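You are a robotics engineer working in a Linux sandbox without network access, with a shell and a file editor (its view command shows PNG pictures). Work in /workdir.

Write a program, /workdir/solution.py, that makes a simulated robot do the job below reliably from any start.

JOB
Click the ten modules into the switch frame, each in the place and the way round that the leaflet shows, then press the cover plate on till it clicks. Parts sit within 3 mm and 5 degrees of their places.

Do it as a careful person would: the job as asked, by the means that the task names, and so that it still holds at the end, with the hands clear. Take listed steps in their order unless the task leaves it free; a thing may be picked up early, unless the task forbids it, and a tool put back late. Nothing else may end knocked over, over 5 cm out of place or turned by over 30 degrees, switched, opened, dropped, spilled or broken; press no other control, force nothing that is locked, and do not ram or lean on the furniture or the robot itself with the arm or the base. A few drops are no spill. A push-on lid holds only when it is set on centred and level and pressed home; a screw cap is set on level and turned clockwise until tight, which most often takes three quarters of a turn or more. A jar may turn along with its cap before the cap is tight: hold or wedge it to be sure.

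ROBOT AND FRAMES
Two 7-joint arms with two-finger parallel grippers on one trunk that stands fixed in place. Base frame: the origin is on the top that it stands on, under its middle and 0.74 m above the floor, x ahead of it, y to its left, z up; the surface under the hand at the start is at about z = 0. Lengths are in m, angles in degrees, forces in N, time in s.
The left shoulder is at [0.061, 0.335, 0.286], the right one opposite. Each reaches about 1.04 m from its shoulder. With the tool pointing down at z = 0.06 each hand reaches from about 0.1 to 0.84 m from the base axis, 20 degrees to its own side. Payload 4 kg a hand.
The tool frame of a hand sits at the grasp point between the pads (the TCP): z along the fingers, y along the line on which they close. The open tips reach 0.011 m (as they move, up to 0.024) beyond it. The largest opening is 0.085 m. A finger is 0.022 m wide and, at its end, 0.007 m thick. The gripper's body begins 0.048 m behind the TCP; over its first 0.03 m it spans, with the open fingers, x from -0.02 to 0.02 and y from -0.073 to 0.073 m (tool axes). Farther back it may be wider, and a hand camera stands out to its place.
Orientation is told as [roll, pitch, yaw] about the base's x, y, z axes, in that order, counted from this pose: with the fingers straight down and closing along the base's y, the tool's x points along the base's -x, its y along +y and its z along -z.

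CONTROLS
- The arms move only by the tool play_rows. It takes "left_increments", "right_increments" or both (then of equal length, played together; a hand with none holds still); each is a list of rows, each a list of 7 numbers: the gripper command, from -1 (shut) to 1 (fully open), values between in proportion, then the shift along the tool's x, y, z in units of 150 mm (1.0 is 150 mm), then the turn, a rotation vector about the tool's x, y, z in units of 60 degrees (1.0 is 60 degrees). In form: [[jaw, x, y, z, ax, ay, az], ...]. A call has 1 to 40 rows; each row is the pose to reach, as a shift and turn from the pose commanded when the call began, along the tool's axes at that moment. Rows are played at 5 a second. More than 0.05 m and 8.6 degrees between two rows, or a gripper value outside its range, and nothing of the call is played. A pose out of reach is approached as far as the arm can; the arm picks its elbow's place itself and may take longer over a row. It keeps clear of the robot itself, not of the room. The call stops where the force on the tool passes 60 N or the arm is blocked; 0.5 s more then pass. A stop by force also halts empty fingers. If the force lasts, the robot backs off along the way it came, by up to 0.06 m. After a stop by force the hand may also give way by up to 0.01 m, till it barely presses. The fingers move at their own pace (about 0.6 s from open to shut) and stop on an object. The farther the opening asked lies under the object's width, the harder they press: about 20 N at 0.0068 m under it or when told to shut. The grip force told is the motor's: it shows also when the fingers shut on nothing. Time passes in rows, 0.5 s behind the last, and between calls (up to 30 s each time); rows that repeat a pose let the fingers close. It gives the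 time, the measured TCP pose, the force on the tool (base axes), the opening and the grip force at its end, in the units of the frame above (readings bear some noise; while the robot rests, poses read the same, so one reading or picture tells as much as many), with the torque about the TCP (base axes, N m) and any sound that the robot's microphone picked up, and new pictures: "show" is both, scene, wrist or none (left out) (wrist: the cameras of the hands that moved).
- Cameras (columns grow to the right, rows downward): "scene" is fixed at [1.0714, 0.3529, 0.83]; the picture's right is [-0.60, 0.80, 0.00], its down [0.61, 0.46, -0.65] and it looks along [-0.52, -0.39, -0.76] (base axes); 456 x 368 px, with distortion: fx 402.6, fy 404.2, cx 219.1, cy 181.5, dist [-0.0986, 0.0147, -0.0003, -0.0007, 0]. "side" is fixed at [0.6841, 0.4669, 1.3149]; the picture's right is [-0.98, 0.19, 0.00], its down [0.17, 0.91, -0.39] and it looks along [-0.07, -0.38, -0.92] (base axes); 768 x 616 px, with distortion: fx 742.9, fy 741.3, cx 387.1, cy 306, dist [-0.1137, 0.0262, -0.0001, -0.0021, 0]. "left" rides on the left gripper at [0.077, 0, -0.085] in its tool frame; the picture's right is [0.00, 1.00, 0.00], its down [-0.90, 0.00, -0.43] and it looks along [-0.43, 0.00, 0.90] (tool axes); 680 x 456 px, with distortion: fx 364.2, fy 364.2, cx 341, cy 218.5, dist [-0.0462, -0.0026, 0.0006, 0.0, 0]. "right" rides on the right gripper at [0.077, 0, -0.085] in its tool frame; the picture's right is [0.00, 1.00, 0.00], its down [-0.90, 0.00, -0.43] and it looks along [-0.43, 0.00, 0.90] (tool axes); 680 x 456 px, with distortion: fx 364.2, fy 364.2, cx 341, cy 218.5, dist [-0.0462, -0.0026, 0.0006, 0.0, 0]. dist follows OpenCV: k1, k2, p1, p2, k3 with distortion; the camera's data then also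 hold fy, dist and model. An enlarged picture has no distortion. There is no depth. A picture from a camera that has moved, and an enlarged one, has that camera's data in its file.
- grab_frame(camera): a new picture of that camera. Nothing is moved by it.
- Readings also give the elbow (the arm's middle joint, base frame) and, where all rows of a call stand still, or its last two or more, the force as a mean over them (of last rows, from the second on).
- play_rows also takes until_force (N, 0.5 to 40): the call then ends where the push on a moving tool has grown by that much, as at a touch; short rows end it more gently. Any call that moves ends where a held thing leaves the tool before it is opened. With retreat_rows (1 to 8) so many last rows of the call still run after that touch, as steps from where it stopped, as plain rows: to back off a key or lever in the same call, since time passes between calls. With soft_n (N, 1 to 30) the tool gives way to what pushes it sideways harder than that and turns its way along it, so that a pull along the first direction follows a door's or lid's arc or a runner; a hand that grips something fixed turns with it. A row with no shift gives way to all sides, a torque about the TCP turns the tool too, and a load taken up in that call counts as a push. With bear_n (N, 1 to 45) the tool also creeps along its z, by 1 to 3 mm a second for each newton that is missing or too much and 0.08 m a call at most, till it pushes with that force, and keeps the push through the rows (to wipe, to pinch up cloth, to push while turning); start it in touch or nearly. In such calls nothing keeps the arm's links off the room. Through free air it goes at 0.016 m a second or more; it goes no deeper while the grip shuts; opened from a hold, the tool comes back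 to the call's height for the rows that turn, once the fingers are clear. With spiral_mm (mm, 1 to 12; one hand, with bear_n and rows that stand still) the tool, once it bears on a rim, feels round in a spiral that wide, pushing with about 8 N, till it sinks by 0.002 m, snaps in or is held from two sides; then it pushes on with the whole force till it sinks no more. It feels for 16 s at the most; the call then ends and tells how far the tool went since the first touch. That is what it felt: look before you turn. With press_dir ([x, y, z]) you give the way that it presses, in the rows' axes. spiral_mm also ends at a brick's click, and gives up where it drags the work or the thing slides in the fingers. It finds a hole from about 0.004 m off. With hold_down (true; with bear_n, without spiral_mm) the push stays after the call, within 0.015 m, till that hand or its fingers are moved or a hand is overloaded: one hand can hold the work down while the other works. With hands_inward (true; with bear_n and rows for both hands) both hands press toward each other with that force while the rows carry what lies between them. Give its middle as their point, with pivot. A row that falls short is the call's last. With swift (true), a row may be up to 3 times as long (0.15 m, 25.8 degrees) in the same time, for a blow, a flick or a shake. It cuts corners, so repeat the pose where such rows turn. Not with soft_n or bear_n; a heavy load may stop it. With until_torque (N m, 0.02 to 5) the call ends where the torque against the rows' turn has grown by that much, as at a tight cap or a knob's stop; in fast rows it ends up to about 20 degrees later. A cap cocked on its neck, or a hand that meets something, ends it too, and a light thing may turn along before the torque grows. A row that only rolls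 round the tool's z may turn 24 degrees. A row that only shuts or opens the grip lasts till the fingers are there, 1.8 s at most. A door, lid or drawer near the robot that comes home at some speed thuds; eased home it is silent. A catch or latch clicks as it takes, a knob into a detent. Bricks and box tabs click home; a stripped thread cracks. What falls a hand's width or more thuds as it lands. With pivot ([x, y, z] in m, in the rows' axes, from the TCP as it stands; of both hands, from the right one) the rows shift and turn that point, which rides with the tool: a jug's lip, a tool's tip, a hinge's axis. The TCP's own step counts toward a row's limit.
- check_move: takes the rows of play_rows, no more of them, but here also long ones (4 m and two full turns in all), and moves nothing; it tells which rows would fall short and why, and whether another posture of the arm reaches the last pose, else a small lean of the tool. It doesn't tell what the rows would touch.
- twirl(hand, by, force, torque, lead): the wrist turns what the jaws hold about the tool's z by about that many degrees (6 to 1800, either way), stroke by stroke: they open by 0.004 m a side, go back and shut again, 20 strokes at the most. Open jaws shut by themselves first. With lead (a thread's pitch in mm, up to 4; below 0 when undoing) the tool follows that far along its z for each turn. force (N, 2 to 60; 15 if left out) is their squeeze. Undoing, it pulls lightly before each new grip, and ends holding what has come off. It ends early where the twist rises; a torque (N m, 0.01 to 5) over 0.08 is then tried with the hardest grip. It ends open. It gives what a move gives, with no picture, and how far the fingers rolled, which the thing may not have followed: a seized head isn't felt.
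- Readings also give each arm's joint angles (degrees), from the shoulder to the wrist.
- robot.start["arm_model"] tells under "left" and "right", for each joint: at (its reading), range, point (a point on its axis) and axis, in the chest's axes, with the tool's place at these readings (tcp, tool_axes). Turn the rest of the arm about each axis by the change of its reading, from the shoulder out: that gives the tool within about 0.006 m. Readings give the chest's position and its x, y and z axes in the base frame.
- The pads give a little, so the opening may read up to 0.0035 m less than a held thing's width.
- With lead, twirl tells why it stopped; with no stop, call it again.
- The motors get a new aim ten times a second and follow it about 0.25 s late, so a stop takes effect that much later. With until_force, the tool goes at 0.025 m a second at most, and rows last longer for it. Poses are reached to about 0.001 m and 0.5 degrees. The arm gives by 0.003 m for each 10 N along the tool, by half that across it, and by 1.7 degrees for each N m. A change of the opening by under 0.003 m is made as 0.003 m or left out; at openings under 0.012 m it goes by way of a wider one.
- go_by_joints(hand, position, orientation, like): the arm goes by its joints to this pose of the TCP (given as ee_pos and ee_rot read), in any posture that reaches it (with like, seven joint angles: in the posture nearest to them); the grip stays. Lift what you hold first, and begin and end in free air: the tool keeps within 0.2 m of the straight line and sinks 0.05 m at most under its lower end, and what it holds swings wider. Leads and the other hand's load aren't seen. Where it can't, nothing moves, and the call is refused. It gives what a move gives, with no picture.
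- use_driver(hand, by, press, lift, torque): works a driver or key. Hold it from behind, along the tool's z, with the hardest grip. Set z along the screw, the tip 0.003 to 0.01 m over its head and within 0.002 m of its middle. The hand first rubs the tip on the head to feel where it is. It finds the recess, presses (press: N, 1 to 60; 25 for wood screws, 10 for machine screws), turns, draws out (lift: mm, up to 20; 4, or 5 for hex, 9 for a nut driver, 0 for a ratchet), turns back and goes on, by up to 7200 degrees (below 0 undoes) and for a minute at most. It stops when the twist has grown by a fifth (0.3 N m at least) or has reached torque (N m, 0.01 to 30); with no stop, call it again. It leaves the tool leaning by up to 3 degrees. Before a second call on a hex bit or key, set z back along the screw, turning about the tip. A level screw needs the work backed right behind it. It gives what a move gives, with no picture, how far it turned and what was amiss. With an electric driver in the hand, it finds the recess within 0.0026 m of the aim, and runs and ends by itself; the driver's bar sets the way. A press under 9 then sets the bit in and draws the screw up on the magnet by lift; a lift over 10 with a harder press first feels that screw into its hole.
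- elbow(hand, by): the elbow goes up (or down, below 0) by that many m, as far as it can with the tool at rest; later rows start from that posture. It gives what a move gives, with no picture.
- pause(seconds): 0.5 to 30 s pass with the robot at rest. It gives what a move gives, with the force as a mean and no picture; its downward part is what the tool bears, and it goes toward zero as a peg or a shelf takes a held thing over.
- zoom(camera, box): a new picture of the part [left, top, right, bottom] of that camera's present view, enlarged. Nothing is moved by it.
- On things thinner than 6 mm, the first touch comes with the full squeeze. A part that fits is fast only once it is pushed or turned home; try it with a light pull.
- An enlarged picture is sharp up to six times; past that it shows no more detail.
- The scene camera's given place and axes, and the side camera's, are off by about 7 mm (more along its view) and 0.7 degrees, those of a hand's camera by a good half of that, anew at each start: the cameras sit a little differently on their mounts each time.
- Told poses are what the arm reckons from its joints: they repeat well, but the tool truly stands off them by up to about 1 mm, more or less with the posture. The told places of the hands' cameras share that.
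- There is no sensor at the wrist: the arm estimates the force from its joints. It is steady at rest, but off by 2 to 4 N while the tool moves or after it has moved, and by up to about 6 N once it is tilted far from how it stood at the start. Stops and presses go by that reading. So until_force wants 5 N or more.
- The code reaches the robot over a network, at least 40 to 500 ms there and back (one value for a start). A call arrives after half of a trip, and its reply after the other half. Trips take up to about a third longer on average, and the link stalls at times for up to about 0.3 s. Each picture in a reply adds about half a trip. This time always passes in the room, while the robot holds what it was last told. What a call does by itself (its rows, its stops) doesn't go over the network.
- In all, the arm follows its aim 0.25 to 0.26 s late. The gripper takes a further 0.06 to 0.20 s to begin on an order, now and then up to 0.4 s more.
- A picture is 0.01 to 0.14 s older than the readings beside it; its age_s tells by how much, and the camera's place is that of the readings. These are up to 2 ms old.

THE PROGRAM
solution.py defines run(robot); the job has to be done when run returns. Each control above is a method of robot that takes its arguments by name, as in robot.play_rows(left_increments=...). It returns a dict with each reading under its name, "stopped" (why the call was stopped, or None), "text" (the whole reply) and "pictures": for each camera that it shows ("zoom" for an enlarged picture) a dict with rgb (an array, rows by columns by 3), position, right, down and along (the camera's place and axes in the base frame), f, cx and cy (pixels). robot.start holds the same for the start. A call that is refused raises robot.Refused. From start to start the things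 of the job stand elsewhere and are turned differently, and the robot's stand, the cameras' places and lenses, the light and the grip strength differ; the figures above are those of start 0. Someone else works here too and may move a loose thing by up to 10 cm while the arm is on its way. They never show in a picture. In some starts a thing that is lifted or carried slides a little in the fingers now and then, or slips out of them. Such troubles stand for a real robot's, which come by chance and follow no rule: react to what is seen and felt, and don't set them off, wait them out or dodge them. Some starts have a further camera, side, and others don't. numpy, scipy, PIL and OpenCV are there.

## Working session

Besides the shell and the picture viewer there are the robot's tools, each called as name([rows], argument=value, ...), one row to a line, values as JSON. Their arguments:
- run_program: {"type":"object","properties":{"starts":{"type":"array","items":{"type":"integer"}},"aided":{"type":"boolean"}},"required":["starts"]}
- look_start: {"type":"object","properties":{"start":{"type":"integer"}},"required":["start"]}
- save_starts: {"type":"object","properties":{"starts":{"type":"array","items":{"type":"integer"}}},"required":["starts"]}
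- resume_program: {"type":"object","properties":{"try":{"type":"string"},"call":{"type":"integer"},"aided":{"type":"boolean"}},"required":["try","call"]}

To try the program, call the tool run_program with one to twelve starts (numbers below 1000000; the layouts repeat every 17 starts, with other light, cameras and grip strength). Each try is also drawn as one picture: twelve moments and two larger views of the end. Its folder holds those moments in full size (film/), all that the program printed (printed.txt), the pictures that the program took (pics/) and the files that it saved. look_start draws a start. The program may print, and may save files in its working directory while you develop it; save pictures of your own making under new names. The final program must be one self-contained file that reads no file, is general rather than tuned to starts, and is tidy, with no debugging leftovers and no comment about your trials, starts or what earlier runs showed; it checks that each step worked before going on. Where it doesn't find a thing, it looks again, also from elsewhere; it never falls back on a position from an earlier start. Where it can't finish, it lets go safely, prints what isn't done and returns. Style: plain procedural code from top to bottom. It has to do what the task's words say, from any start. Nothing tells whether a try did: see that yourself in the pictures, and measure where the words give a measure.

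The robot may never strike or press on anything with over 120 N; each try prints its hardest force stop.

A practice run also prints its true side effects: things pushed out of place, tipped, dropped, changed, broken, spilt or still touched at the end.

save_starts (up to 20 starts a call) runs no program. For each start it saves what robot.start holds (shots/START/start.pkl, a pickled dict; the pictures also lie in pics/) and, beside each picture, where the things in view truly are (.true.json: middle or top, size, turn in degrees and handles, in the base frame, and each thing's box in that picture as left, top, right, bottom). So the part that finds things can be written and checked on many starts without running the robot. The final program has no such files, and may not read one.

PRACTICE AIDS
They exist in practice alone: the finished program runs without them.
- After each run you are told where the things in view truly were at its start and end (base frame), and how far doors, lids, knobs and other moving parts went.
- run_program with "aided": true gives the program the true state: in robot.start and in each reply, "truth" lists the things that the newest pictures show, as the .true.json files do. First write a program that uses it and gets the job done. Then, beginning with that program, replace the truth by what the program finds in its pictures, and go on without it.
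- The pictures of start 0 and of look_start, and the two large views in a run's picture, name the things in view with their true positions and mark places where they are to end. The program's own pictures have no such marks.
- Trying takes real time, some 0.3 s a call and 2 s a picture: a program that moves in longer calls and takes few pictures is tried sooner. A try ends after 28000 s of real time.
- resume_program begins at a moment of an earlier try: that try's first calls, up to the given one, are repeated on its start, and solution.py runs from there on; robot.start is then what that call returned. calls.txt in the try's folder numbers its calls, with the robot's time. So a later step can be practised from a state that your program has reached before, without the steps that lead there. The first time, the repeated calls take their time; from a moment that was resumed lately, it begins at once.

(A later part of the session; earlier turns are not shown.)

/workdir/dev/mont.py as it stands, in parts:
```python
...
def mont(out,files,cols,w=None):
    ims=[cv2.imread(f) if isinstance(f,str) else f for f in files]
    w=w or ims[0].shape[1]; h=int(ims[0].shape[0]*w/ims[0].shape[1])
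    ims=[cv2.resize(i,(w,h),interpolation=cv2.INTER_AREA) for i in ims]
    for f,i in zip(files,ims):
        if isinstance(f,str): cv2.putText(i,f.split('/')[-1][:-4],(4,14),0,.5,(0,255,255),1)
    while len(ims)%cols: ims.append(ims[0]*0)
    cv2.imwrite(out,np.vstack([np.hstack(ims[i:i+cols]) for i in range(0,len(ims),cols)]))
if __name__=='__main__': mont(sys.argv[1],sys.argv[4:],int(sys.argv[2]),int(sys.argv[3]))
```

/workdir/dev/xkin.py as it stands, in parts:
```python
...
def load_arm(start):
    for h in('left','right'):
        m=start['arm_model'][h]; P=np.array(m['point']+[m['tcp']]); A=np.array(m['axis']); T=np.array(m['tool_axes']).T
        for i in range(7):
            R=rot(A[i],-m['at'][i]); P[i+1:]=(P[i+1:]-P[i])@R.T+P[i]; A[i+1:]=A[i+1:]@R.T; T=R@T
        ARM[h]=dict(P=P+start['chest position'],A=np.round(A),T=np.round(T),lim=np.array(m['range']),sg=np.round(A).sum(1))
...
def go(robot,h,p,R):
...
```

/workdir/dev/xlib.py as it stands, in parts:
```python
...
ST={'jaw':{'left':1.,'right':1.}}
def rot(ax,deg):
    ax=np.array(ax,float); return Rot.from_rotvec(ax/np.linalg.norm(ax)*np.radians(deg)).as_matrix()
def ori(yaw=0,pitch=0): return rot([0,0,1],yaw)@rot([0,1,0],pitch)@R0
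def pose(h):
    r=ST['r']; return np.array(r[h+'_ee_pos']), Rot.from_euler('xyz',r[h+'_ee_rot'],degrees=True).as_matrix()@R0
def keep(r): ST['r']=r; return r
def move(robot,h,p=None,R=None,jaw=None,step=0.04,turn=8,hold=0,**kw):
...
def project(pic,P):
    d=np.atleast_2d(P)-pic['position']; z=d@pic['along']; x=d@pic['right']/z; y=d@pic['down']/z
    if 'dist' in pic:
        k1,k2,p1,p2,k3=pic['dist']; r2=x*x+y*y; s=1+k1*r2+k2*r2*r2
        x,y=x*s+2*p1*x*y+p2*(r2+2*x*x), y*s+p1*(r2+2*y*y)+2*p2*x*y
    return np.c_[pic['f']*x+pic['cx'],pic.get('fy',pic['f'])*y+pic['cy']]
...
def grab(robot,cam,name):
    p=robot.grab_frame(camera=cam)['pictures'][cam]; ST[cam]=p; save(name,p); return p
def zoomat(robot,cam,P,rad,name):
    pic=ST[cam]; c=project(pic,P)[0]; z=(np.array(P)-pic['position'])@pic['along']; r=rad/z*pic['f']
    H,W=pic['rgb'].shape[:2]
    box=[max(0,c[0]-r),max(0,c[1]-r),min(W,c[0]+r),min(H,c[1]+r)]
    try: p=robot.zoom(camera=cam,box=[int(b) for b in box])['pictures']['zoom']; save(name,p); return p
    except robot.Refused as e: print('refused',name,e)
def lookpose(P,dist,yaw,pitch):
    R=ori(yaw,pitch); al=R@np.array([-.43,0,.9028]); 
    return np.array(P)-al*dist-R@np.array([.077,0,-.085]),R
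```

View /workdir/view/b.png

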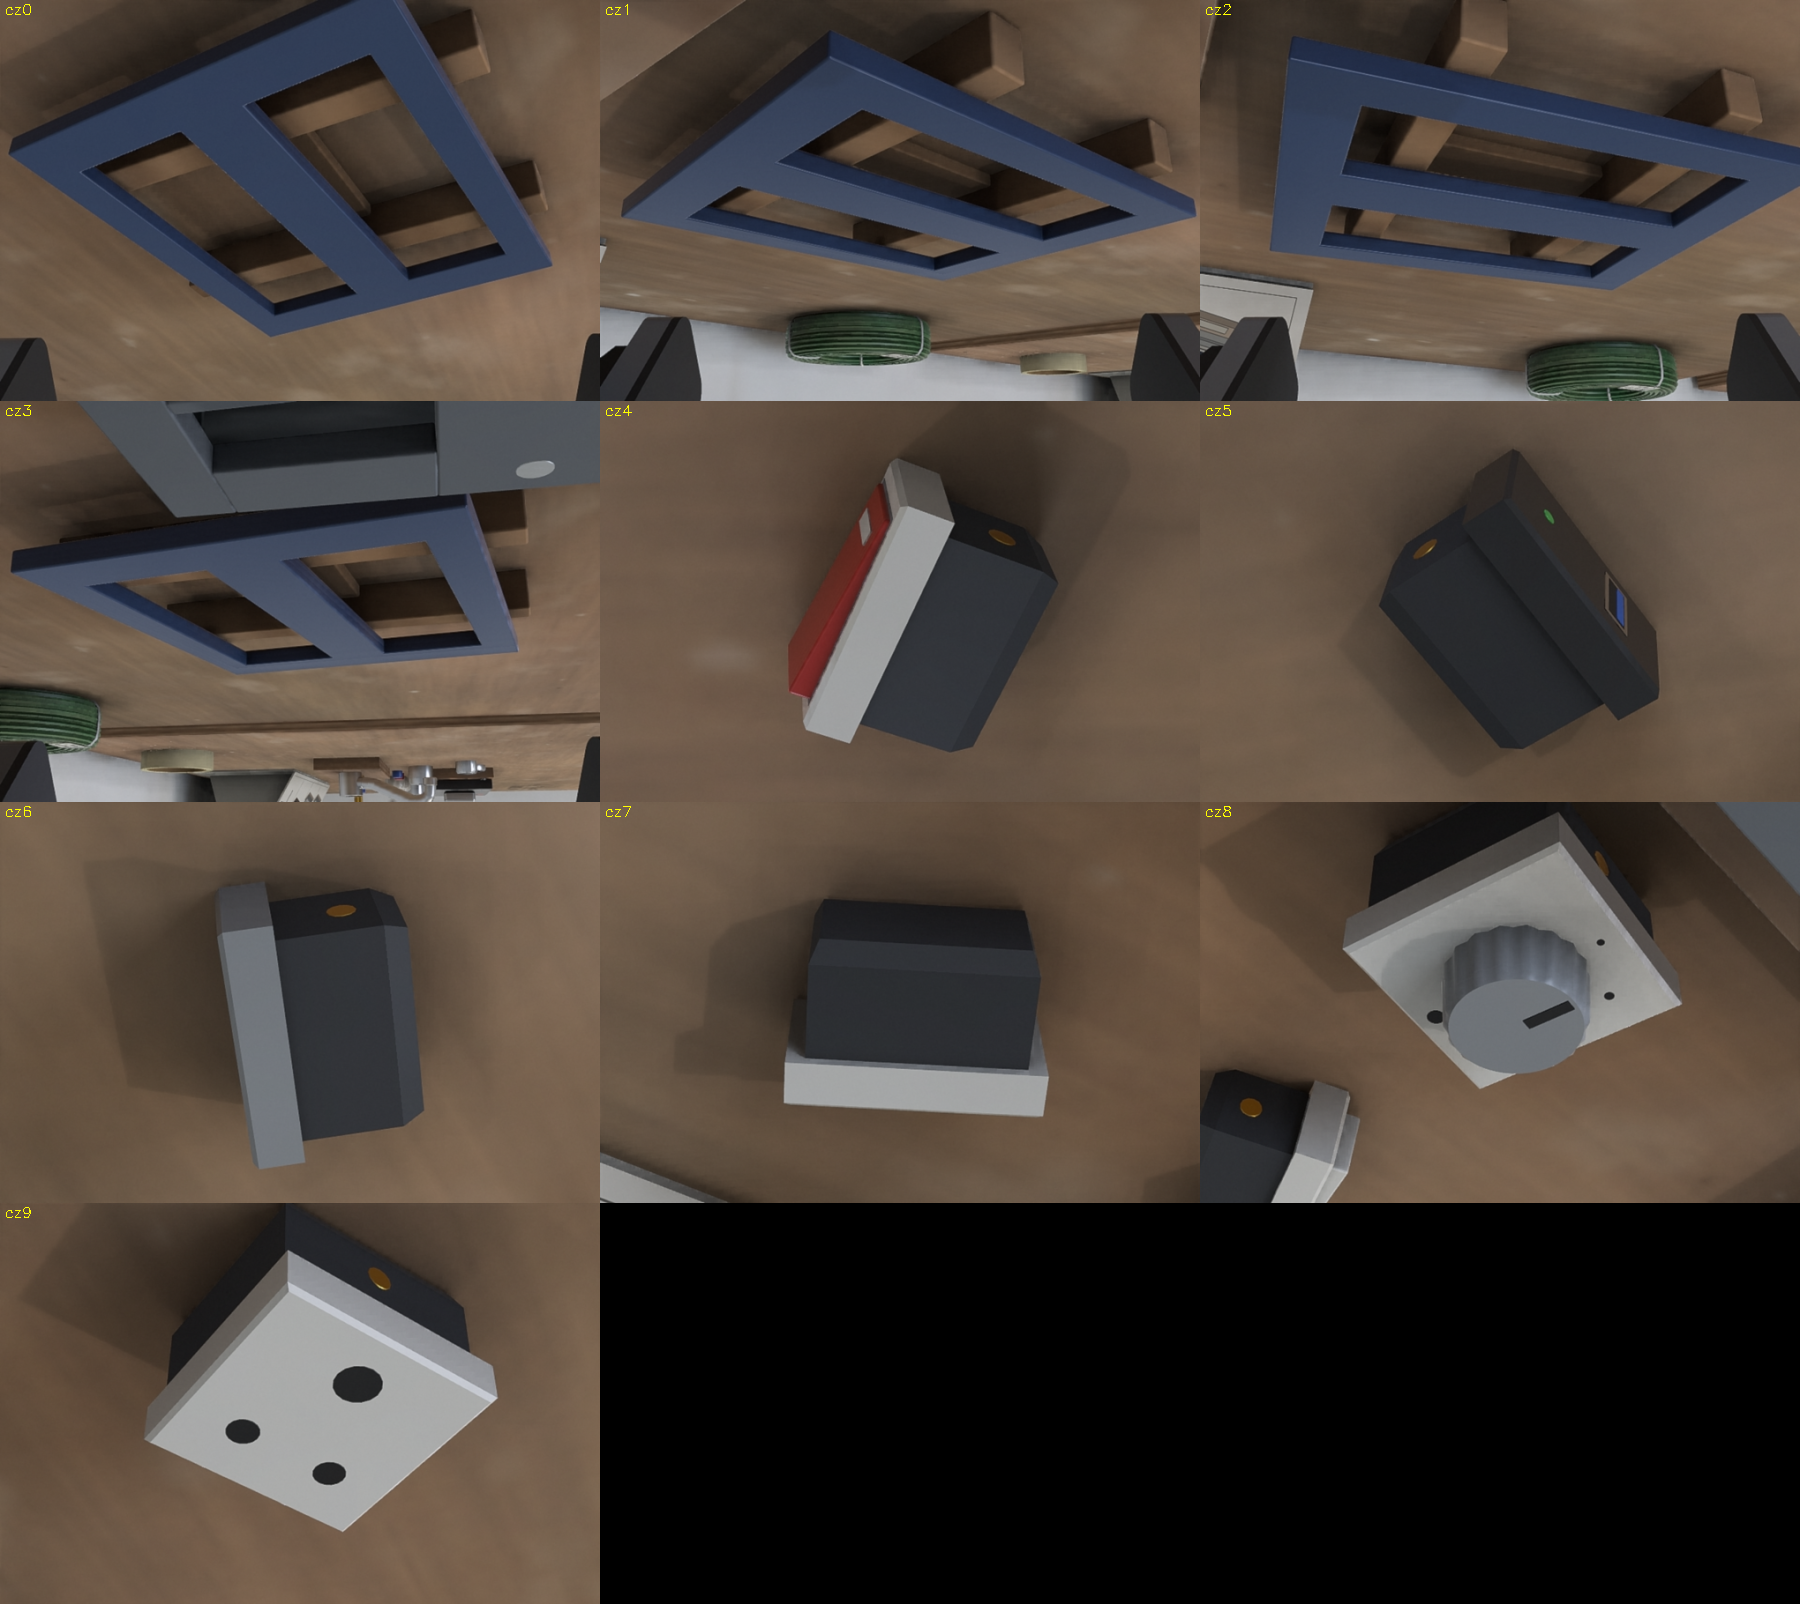

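```bash
cd /workdir; cat dev/xlib.py dev/xkin.py > solution.py; cat >> solution.py <<'E'
def run(robot):
    keep(robot.start); ST['side']=robot.start['pictures']['side']; load_arm(robot.start)
    T=np.array([0.38,-0.15,0.15])
    go(robot,'right',T,ori(0,0))
    go(robot,'left',*lookpose(T+[0,0,.1],.4,-90,-64.5))
    n=0
    for yaw,jaw in [(0,1),(0,0.05),(-90,1),(-90,0.05),(-90,-.5),(-90,-1),(-180,1)]:
        go(robot,'right',T,ori(yaw,0)); move(robot,'right',jaw=jaw,hold=3)
        grab(robot,'left',f'p{n}'); zoomat(robot,'left',T+[0,0,.12],.16,f'pz{n}'); zoomat(robot,'left',T+[0,0,.03],.065,f'py{n}'); pickle.dump(pose('right'),open(f'pr{n}.pk','wb'))
        grab(robot,'right',f'r{n}')
        n+=1
    go(robot,'right',[.25,-.25,.35],ori(0,0))
    go(robot,'left',[.4,.15,.25],ori(0,0))
    F=np.array([0.62,0.03,0.045]); n=0
    for yaw,pitch,dist in [(0,5,.3),(0,-25,.28),(45,-10,.28),(90,0,.3),(135,10,.28),(180,20,.28),(180,-10,.3),(-90,0,.3),(-90,-25,.28)]:
        if go(robot,'left',*lookpose(F,dist,yaw,pitch)):
            grab(robot,'left',f'f{n}'); zoomat(robot,'left',F,.105,f'fz{n}')
        n+=1
    C=np.array([0.858,-0.045,.022]); n=0
    for yaw,pitch,dist in [(-20,-25,.36),(180,40,.3),(160,30,.3),(-160,45,.3)]:
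        if go(robot,'left',*lookpose(C,dist,yaw,pitch)):
            grab(robot,'left',f'c{n}'); zoomat(robot,'left',C,.11,f'cz{n}')
        n+=1
    M=np.array([0.421,0.175,0.011]); n=0
    for yaw,pitch,dist in [(-175,10,.19),(141,25,.19),(100,0,.19),(51,-15,.19),(5,5,.19)]:
        if go(robot,'left',*lookpose(M,dist,yaw,pitch)):
            grab(robot,'left',f'm{n}'); zoomat(robot,'left',M,.033,f'mz{n}')
        n+=1
E
```

```text
(no output)
```

run_program(starts=[0])

```text
start 0: the program ran to its end; ended at 144 s after 94 calls; force stops 0; side effects: none; picture: runs/006_start0/film.png
truly, at the start (base frame, m): light switch middle [0.473, 0.016, 0.011], turned -56.0 degrees; light switch middle [0.421, 0.175, 0.011], turned 51.0 degrees; fan regulator middle [0.649, -0.1, 0.022], turned -8.0 degrees; light switch middle [0.278, 0.123, 0.011], turned -32.0 degrees; light switch middle [0.671, -0.198, 0.011], turned -153.0 degrees; power switch middle [0.264, -0.028, 0.011], turned 156.0 degrees; indicator module middle [0.572, -0.186, 0.011], turned 115.0 degrees; socket module middle [0.799, 0.147, 0.016], turned 34.0 degrees; blank module middle [0.458, -0.158, 0.01], turned 66.0 degrees; charger module middle [0.386, -0.086, 0.01], turned -154.0 degrees; cover plate middle [0.858, -0.045, 0.022], turned -171.0 degrees; leaflet middle [0.62, -0.346, 0.133], turned -180.0 degrees; insulating tape roll middle [0.16, -0.378, 0.009], turned -180.0 degrees
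truly, at the end (base frame, m): light switch middle [0.473, 0.016, 0.011], turned -56.0 degrees; light switch middle [0.421, 0.175, 0.011], turned 51.0 degrees; fan regulator middle [0.649, -0.1, 0.022], turned -8.0 degrees; light switch middle [0.278, 0.123, 0.011], turned -32.0 degrees; light switch middle [0.671, -0.198, 0.011], turned -153.0 degrees; power switch middle [0.264, -0.028, 0.011], turned 156.0 degrees; indicator module middle [0.572, -0.186, 0.011], turned 115.0 degrees; socket module middle [0.799, 0.147, 0.016], turned 34.0 degrees; blank module middle [0.458, -0.158, 0.01], turned 66.0 degrees; charger module middle [0.386, -0.086, 0.01], turned -154.0 degrees; cover plate middle [0.858, -0.045, 0.022], turned -171.0 degrees; insulating tape roll middle [0.16, -0.378, 0.009], turned -180.0 degrees
dJ [-4.  0. -4.  0.  1. -0. -1.] q [ 28.  14.   0. 102.   0.  65. 152.] None
left go [0.584 0.03  0.235] dt 3.5 dq 56.0 err [-0.1  0.5 -0.3] 0.1 dJ [-1.  0. -3.  0.  2. -0. -1.] q [ 29.  48.   0.  46.  -2.  90. 152.] None
left go [0.51  0.03  0.179] dt 4.3 dq 56.0 err [-0.3 -0.4  0.2] 0.22 dJ [ 0.  0.  0. -0. -1.  0.  1.] q [ 43.  28.   0. 102.  30.  36. 115.] None
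left go [ 0.569 -0.021  0.203] dt 3.5 dq 45.0 err [-0.1  0.3 -0.3] 0.1 dJ [ 0. -0.  0.  0. -0. -0.  0.] q [40. 46.  0. 56. 10. 77. 93.] None
left go [ 0.62  -0.022  0.231] dt 3.3 dq 36.0 err [ 0.   0.8 -0. ] 0.24 dJ [ 0. -0.  2.  1. -2. -1.  1.] q [32. 56.  0. 31.  0. 93. 58.] None
left go [0.63  0.02  0.218] dt 3.6 dq 40.0 err [0.4 0.6 0. ] 0.1 dJ [-0. -0.  0.  0. -0. -0.  0.] q [27. 44.  0. 59. -3. 68. 19.] None
left go [0.603 0.03  0.218] dt 4.6 dq 61.0 err [-0.1 -0.5  0.3] 0.22 dJ [ 0.  0.  1. -0. -1.  0.  1.] q [ 34.  35.   0.  78.  14.  51. -42.] None
no posture [0.70348078 0.03       0.21898697]
left go [0.62  0.082 0.231] dt 5.1 dq 73.0 err [-0.2  0.4 -0.7] 0.32 dJ [ 1. -0.  2.  0. -2. -0.  1.] q [  24.   46.    0.   52.    0.   83. -114.] None
left go [0.62  0.14  0.179] dt 3.0 dq 29.0 err [-0.5  0.1  0.1] 0.3 dJ [-0.  0. -0.  0.  0.  0.  0.] q [  6.  42.   0.  74. -28.  64. -83.] None
left go [0.696 0.014 0.207] dt 5.7 dq 83.0 err [-0.3 -0.3 -0.1] 0.22 dJ [ 0. -1. -0.  1.  0. -0.  0.] q [  47.   48.   40.   67.  -35.   50. -166.] None
left go [ 0.778 -0.045  0.198] dt 7.4 dq 118.0 err [-0.6  0.1 -0.1] 0.28 dJ [ 0. -0.  1.  1. -0. -0. -0.] q [ 41.  55.  12.  54.  20.  41. -48.] None
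left go [ 0.813 -0.029  0.209] dt 3.5 dq 40.0 err [ 0.1  0.  -0. ] 0.28 dJ [-0. -0. -1.  0.  1. -0. -0.] q [27. 60.  0. 32.  4. 57. -8.] None
left go [ 0.769 -0.077  0.19 ] dt 5.0 dq 68.0 err [-0.1  0.2 -0.3] 0.13 dJ [ 0. -0.  2.  0. -1. -1.  0.] q [ 44.  66.   0.  32.  44.  66. -77.] None
left go [0.411 0.174 0.097] dt 5.6 dq 92.0 err [ 0.3  0.3 -0.2] 0.41 dJ [ 0. -0.  0.  0. -0. -1.  0.] q [ 28.  24.   0. 124.  14.  24. -46.] None
no posture [0.39589014 0.19533357 0.09141093]
left go [0.422 0.17  0.098] dt 6.6 dq 101.0 err [ 0.4  0.2 -0.5] 0.0 dJ [-2.  0. -3. -0.  2.  0. -2.] q [ 24.  29.   0. 113.   0.  38.  56.] None
left go [0.404 0.154 0.093] dt 2.7 dq 24.0 err [-0.   0.4 -0.1] 0.39 dJ [-1.  0. -0. -0.  0.  0.  0.] q [ 39.  29.   0. 117.  26.  37.  69.] None
left go [0.424 0.175 0.098] dt 5.9 dq 87.0 err [ 0.3 -0.4 -0.4] 0.24 dJ [-2.  0. -2. -0.  2.  0. -2.] q [ 21.  31.   0. 109.  -3.  45. 156.] None
```

```bash
cd /workdir; cat > dev/prof.py <<'E'
import sys; sys.path.insert(0,'dev')
from xlib import *
R='runs/006_start0/'
def rect(name,n,ax,ur,zr,s,off=0):
    pic,_=pickle.load(open(R+f'{name}{n}.pkl','rb')); p,T=pickle.load(open(R+f'pr{n}.pk','rb'))
    u=np.arange(-ur,ur,1/s); z=np.arange(zr[0],zr[1],1/s)
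    U,Z=np.meshgrid(u,z); o=T[:,1-ax]*off*1e-3*np.sign(T[:,1-ax]@(pic['position']-p))
    P=p+o+U.reshape(-1,1)*1e-3*T[:,ax]+Z.reshape(-1,1)*1e-3*T[:,2]
    m=project(pic,P).reshape(*U.shape,2).astype(np.float32)
    im=cv2.remap(pic['rgb'],m[...,0],m[...,1],1)[:,:,::-1]
    im=(255*(im/255.)**.55).astype(np.uint8).copy()
    st=20 if s<4 else 10
    for a in range(-200,200,st):
        if abs(a)<ur: x=int((a+ur)*s); cv2.line(im,(x,0),(x,9999),(0,255,255) if a else (0,0,255),1); cv2.putText(im,str(a),(x+1,10),0,.35,(255,0,0))
    for a in range(-400,100,st):
        if zr[0]<a<zr[1]: y=int((a-zr[0])*s); cv2.line(im,(0,y),(9999,y),(0,255,255) if a else (0,0,255),1); cv2.putText(im,str(a),(1,y-1),0,.35,(255,0,0))
    return im
a=np.hstack([rect('pz',0,0,130,(-290,40),2.5),rect('pz',6,0,130,(-290,40),2.5),rect('pz',2,1,100,(-290,40),2.5)])
b=np.hstack([rect('py',n,1,w,(-95,35),5,11) for n,w in((2,70),(3,55),(5,55))])
cv2.imwrite('view/a.png',np.vstack([a,b[:,:a.shape[1]]]))
E
python3 dev/prof.py
```

```text
(no output)
```

View /workdir/view/a.png

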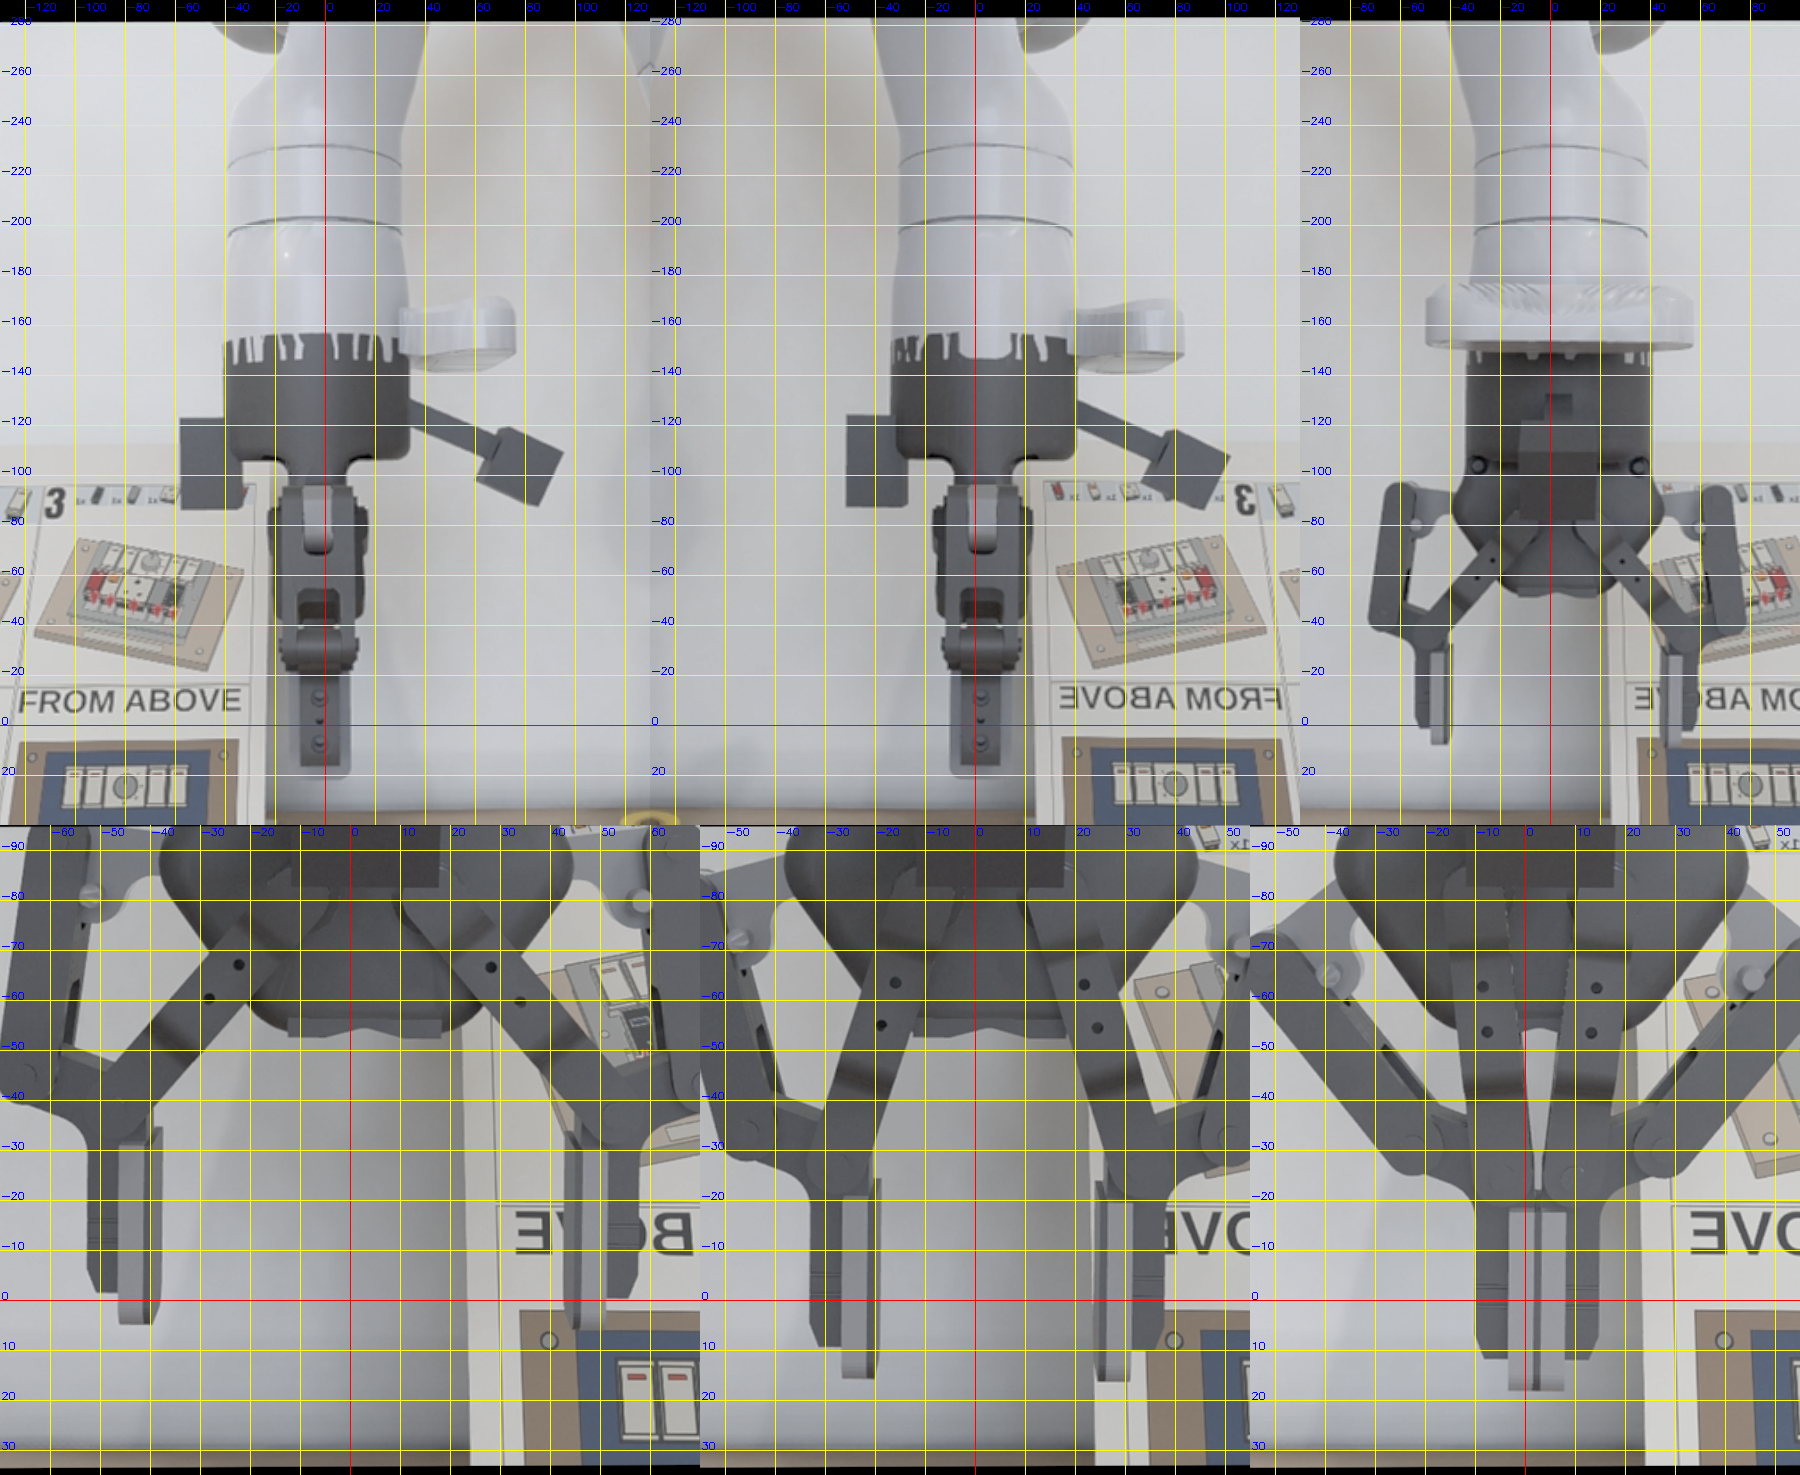

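```bash
cd /workdir; cat > dev/rect.py <<'E'
import sys; sys.path.insert(0,'dev')
from xlib import *
def rect(f,c,yaw,hx,hy,s,st=10,ax=None):
    pic,_=pickle.load(open(f,'rb'))
    U,V=np.meshgrid(np.arange(-hx,hx,1/s),np.arange(hy,-hy,-1/s)); T=rot([0,0,1],yaw) if ax is None else ax
    P=np.array(c)+U.reshape(-1,1)*1e-3*T[:,0]+V.reshape(-1,1)*1e-3*T[:,1]
    m=project(pic,P).reshape(*U.shape,2).astype(np.float32)
    im=cv2.remap(pic['rgb'],m[...,0],m[...,1],1)[:,:,::-1].copy()
    for a in range(-300,300,st):
        if abs(a)<hx: x=int((a+hx)*s); cv2.line(im,(x,0),(x,8),(0,255,255),1); cv2.putText(im,str(a),(x-8,20),0,.3,(0,255,255))
        if abs(a)<hy: y=int((hy-a)*s); cv2.line(im,(0,y),(8,y),(0,255,255),1); cv2.putText(im,str(a),(10,y+3),0,.3,(0,255,255))
        for b in range(-300,300,st):
            if abs(a)<hx and abs(b)<hy: cv2.circle(im,(int((a+hx)*s),int((hy-b)*s)),1,(0,0,255),-1)
    return im
if __name__=='__main__':
    R='runs/006_start0/'
    a=[rect(R+f'f{n}.pkl',[.62,.035,.05],180,135,100,3.3) for n in (0,5)]
    b=[rect(R+'cz2.pkl',[.858,-.045,.026],-171,135,100,3.3),rect(R+'f3.pkl',[.62,.035,.012],180,135,100,3.3)]
    cv2.imwrite('view/a.png',np.vstack([np.hstack(a),np.hstack(b)]))
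E
python3 dev/rect.py
```

```text
(no output)
```

View /workdir/view/a.png

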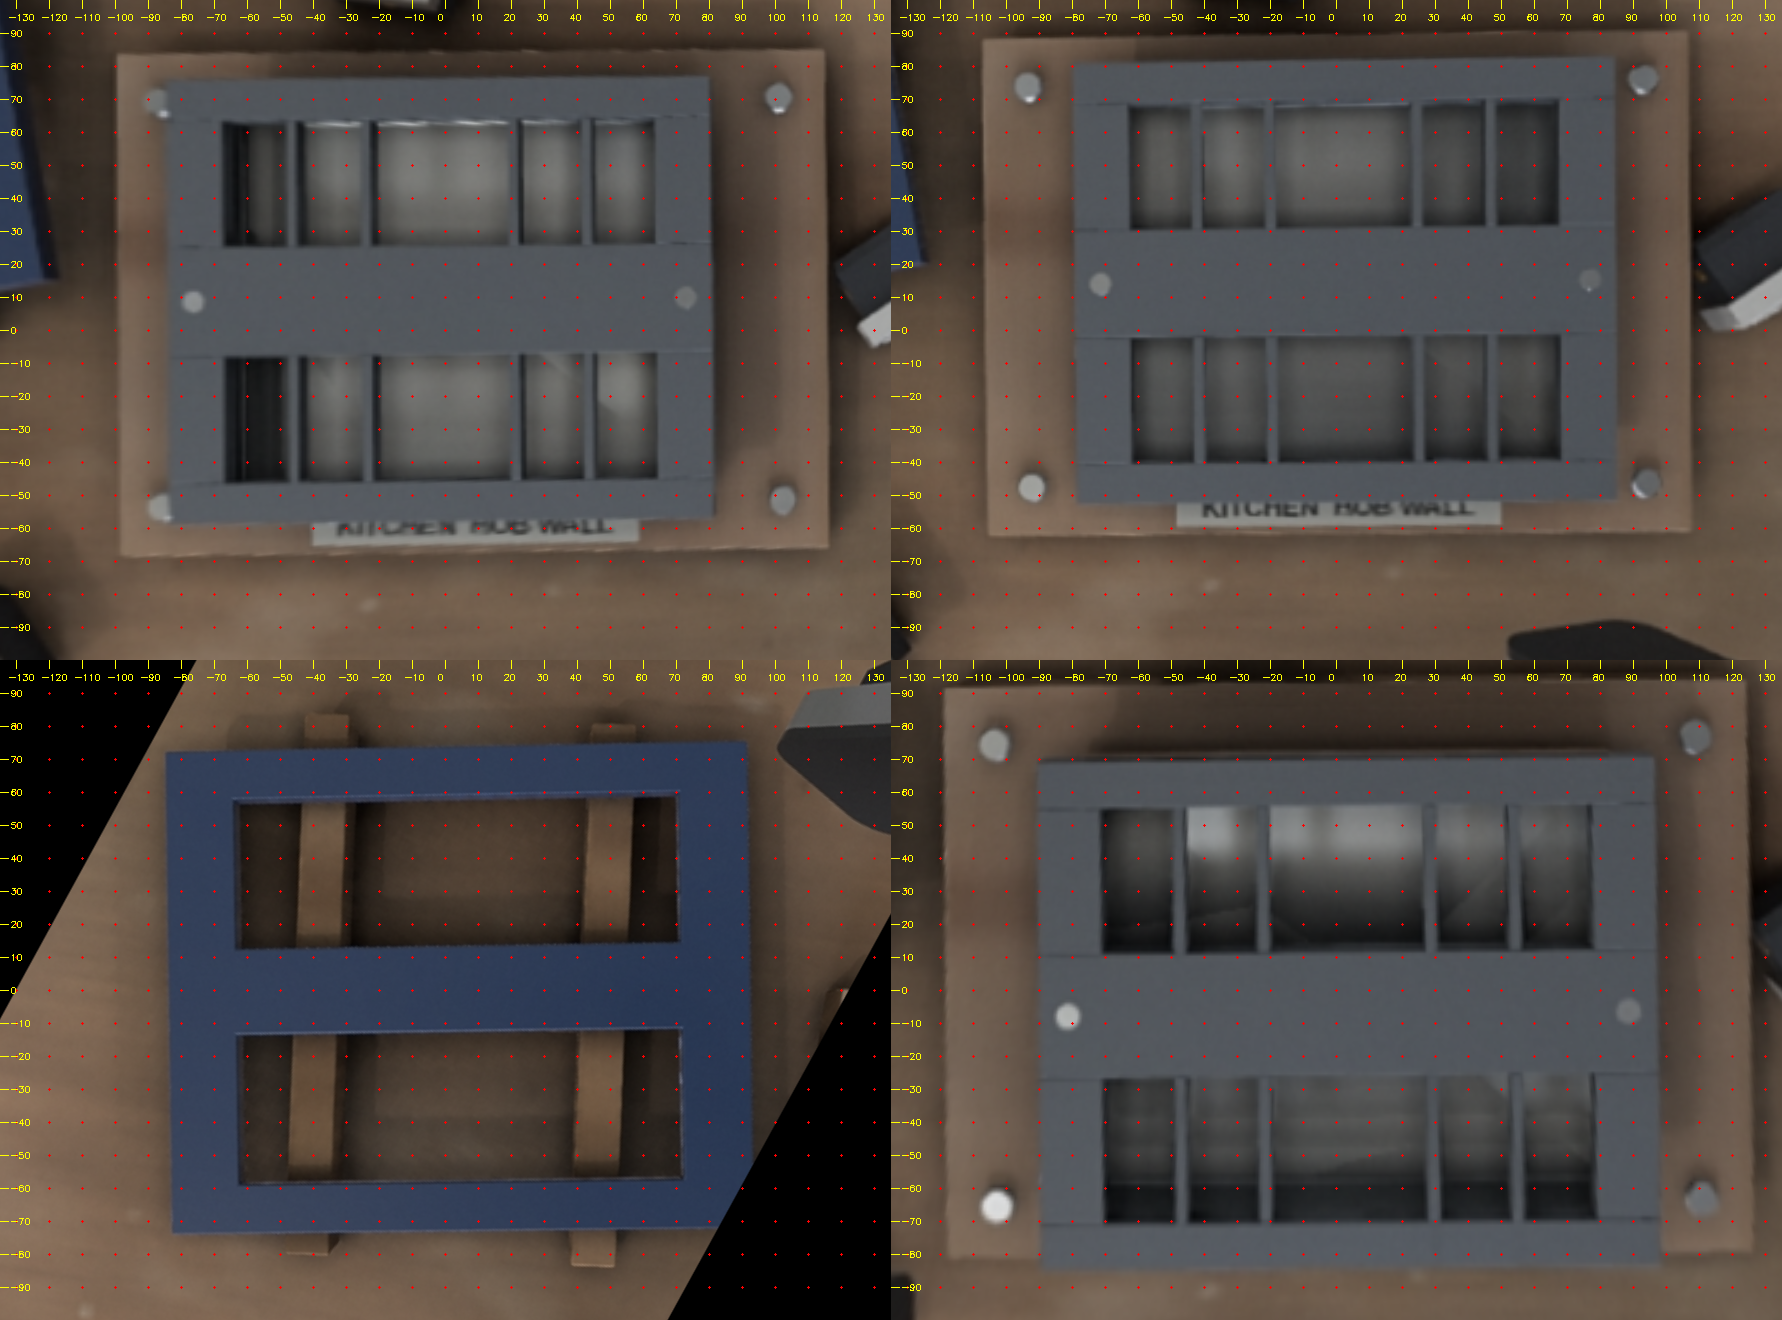

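```bash
cd /workdir; mkdir -p src; cat > src/10_geom.py <<'E'
# ---------------------------------------------------------------- poses

def turn(axis, degrees):
    """Rotation matrix about an axis."""
    axis = np.asarray(axis, float)
    return Rotation.from_rotvec(axis / np.linalg.norm(axis) * np.radians(degrees)).as_matrix()


def pose(position=(0, 0, 0), axes=np.eye(3)):
    result = np.eye(4)
    result[:3, :3], result[:3, 3] = axes, position
    return result


def flat_pose(x, y, z, yaw):
    return pose((x, y, z), turn(Z, yaw))


def apply(T, points):
    return np.asarray(points) @ T[:3, :3].T + T[:3, 3]


def shifted(T, shift):
    return pose(T[:3, 3] + shift, T[:3, :3])


def nudged(T, step):
    """T shifted by step[:3] and turned about its own origin by the rotation vector step[3:]."""
    return pose(T[:3, 3] + step[:3], Rotation.from_rotvec(step[3:]).as_matrix() @ T[:3, :3])


def apart(A, B):
    """Distance and angle between two poses."""
    angle = Rotation.from_matrix(A[:3, :3].T @ B[:3, :3]).magnitude()
    return np.linalg.norm(A[:3, 3] - B[:3, 3]), np.degrees(angle)


def heading(direction):
    return np.degrees(np.arctan2(direction[1], direction[0]))


def grid(*ranges):
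    return np.stack(np.meshgrid(*ranges, indexing="ij"), -1).reshape(-1, len(ranges))


# ---------------------------------------------------------------- shapes

def ring(z, half_x, half_y, x=0, y=0):
    """Corners in m of a level rectangle given in mm."""
    return np.array([[x + a * half_x, y + b * half_y, z] for a, b in ((1, 1), (-1, 1), (-1, -1), (1, -1))]) * MM


def outline(corners):
    return list(zip(corners, np.roll(corners, -1, 0)))


def loft_edges(rings):
    edges = [edge for corners in rings for edge in outline(corners)]
    return edges + [edge for low, high in zip(rings, rings[1:]) for edge in zip(low, high)]


def make_shape(edges, solids, spacing):
    """A shape is a set of points along its edges, and the convex solids that can hide them."""
    points, tangents = [], []
    for a, b in edges:
        length = np.linalg.norm(b - a)
        count = int(length / spacing)
        for k in range(count if count > 1 else 0):
            points.append(a + (b - a) * (k + 1) / (count + 1))
            tangents.append((b - a) / length)
    corners = [np.vstack(solid) for solid in solids]
    planes = [np.unique(ConvexHull(c).equations.round(6), axis=0) for c in corners]
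    return {"points": np.array(points), "tangents": np.array(tangents), "corners": corners, "planes": planes}


def hidden(points, eye, shape, T):
    """Which points the shape, standing at T, hides from the eye."""
    back = np.linalg.inv(T)
    eye = apply(back, eye)
    rays = apply(back, points) - eye
    result = np.zeros(len(points), bool)
    for planes in shape["planes"]:
        rate = rays @ planes[:, :3].T
        cross = -(planes[:, :3] @ eye + planes[:, 3] + 0.1 * MM) / np.where(np.abs(rate) < 1e-9, 1e-9, rate)
        enter = np.where(rate <= -1e-9, cross, 0).max(1)
        leave = np.where(rate > -1e-9, cross, 1).min(1)
        result |= enter < np.minimum(leave, 1)
    return result
E
cat > dev/cal1.py <<'E'
import numpy as np, cv2, pickle, sys
from scipy.spatial.transform import Rotation
from scipy.spatial import ConvexHull
from scipy.optimize import least_squares
MM=1e-3; X,Y,Z=np.eye(3)
exec(open('src/10_geom.py').read())
def load(f):
    p,r=pickle.load(open(f,'rb'))
    return dict(name=f,rgb=p['rgb'],log=cv2.GaussianBlur(np.log(p['rgb'].astype(np.float32)+15),(0,0),.7),told=pose(p['position'],Rotation.from_matrix(np.c_[p['right'],p['down'],p['along']]).as_matrix()),f=p['f'],c=np.array([p['cx'],p['cy']]))
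def proj(v,C,P):
    q=(P-C[:3,3])@C[:3,:3]; return q[:,:2]/q[:,2:]*v['f']+v['c']
def match(v,C,sh,T,reach):
    P=apply(T,sh['points']); uv=proj(v,C,P); t=proj(v,C,P+MM*sh['tangents']@T[:3,:3].T)-uv
    t/=np.linalg.norm(t,axis=1)[:,None]; n=t[:,::-1]*[1,-1]
    H,W=v['rgb'].shape[:2]; sc=v['f']/np.linalg.norm(T[:3,3]-C[:3,3])
    ok=~hidden(P,C[:3,3],sh,T)&(uv>5).all(1)&(uv<[W-5,H-5]).all(1)
    r=max(reach*sc,1.5); k=np.arange(-int(2*r)-3,int(2*r)+4)
    m=(uv[:,None]+k[None,:,None]*n[:,None])
    pr=sum(cv2.remap(v['log'],(m+j*t[:,None]).astype(np.float32),None,1,borderMode=cv2.BORDER_REPLICATE) for j in(-2,0,2))/3
    g=np.linalg.norm(pr[:,2:]-pr[:,:-2],axis=2); a,b,c=g[:,:-2],g[:,1:-1],g[:,2:]
    off=k[2:-2]+.5*(a-c)/np.minimum(a-2*b+c,-1e-6)
    s=np.where((b>=a)&(b>c)&(b>.04),np.sqrt(np.minimum(b,.4)),0)*np.exp(-.5*(off/r)**2)
    i=s.argmax(1); j=np.arange(len(i)); w=s[j,i]*ok
    return n,np.sum(n*uv,1)+np.clip(off[j,i],-99,99),w,sc
def cam(v,m): return v['told']@pose(m[:3]*MM,Rotation.from_rotvec(m[3:],degrees=True).as_matrix())
def draw(v,C,sh,T):
    im=v['rgb'][:,:,::-1].copy(); P=apply(T,sh['points'])
    for u in proj(v,C,P[~hidden(P,C[:3,3],sh,T)]): cv2.circle(im,tuple(int(x) for x in u.round()),1,(0,0,255),-1)
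    return im
def solve(views,build,d0,Tf,t0,m0,freem,reaches,wd=.05):
    nv=len(views); d0=np.array(d0,float); nd=len(d0); nt=len(t0)
    x=np.r_[d0,t0,m0,np.zeros(6*nv)]
    def un(x): return build(x[:nd],d0),Tf(x[nd:nd+nt]),[nudged(cam(v,x[nd+nt:nd+nt+6]),x[nd+nt+6+6*i:][:6]*np.r_[[MM]*3,[.002]*3]) for i,v in enumerate(views)]
    for reach in reaches:
        sh,T,Cs=un(x); M=[match(v,C,sh,T,reach*MM) for v,C in zip(views,Cs)]
        def res(x):
            sh,T,Cs=un(x); P=apply(T,sh['points'])
            return np.concatenate([(np.sum(proj(v,C,P)*n,1)-tg)/sc/MM*w/reach for v,C,(n,tg,w,sc) in zip(views,Cs,M)]+[x[nd+nt+6:]*1.0,(x[nd+nt:nd+nt+6]-m0)*(.01 if freem else 100),(x[:nd]-d0)*(wd if reach<1.1 else 30)])
        x=least_squares(res,x,max_nfev=4,diff_step=None).x
    print('dims',x[:nd].round(2),'T',x[nd:nd+nt].round(2),'mount',x[nd+nt:nd+nt+6].round(2)); print(x[nd+nt+6:].reshape(-1,6).round(1))
    sh,T,Cs=un(x); return x,[draw(v,C,sh,T) for v,C in zip(views,Cs)]
def shape_fixed(ef,d,d0,sp):
    e,s=ef(d); e0,_=ef(d0); P=[];Tn=[]
    for (a,b),(a0,b0) in zip(e,e0):
        n=int(np.linalg.norm(b0-a0)/sp)
        if n>1:
            k=(np.arange(n)+1)[:,None]/(n+1); P.append(a+(b-a)*k); Tn.append(np.tile((b-a)/np.linalg.norm(b-a),(n,1)))
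    return dict(points=np.vstack(P),tangents=np.vstack(Tn),planes=[np.unique(ConvexHull(np.vstack(c)).equations.round(6),axis=0) for c in s])
def frame_e(d):
    hx,hy,row,sy,sx,wx,p1,p2,th=d
    e=outline(ring(0,hx,hy)); so=[[ring(0,hx,hy),ring(-th,hx,hy)]]; e+=outline(ring(-th,hx,hy))
    for y in(-row,row):
        for x,w in((-p2,sx),(-p1,sx),(0,wx),(p1,sx),(p2,sx)): e+=outline(ring(0,w,sy,x,y))
    return e,so
if __name__=='__main__':
    views=[load(f'runs/006_start0/fz{n}.pkl') for n in(0,1,2,3,4,5,7,8)]
    x,ims=solve(views,lambda d,d0:shape_fixed(frame_e,d,d0,.006),[83,68,36,19.3,9.9,21.1,33.75,56.25,5],lambda t:flat_pose(*(t[:3]*MM),t[3]),[619.5,23.5,49,180.5],np.array([-2.5,0,0,0,0,0.]),True,[4,3,2,1.5,1,.7,.5,.4])
    from mont import mont; mont('view/a.png',ims[:4],2,680)
E
PYTHONPATH=dev python3 dev/cal1.py
```

```text
Traceback (most recent call last):
  File "/workdir/dev/cal1.py", line 1, in <module>
    import numpy as np, cv2, pickle, sys
ModuleNotFoundError: No module named 'cv2'
```

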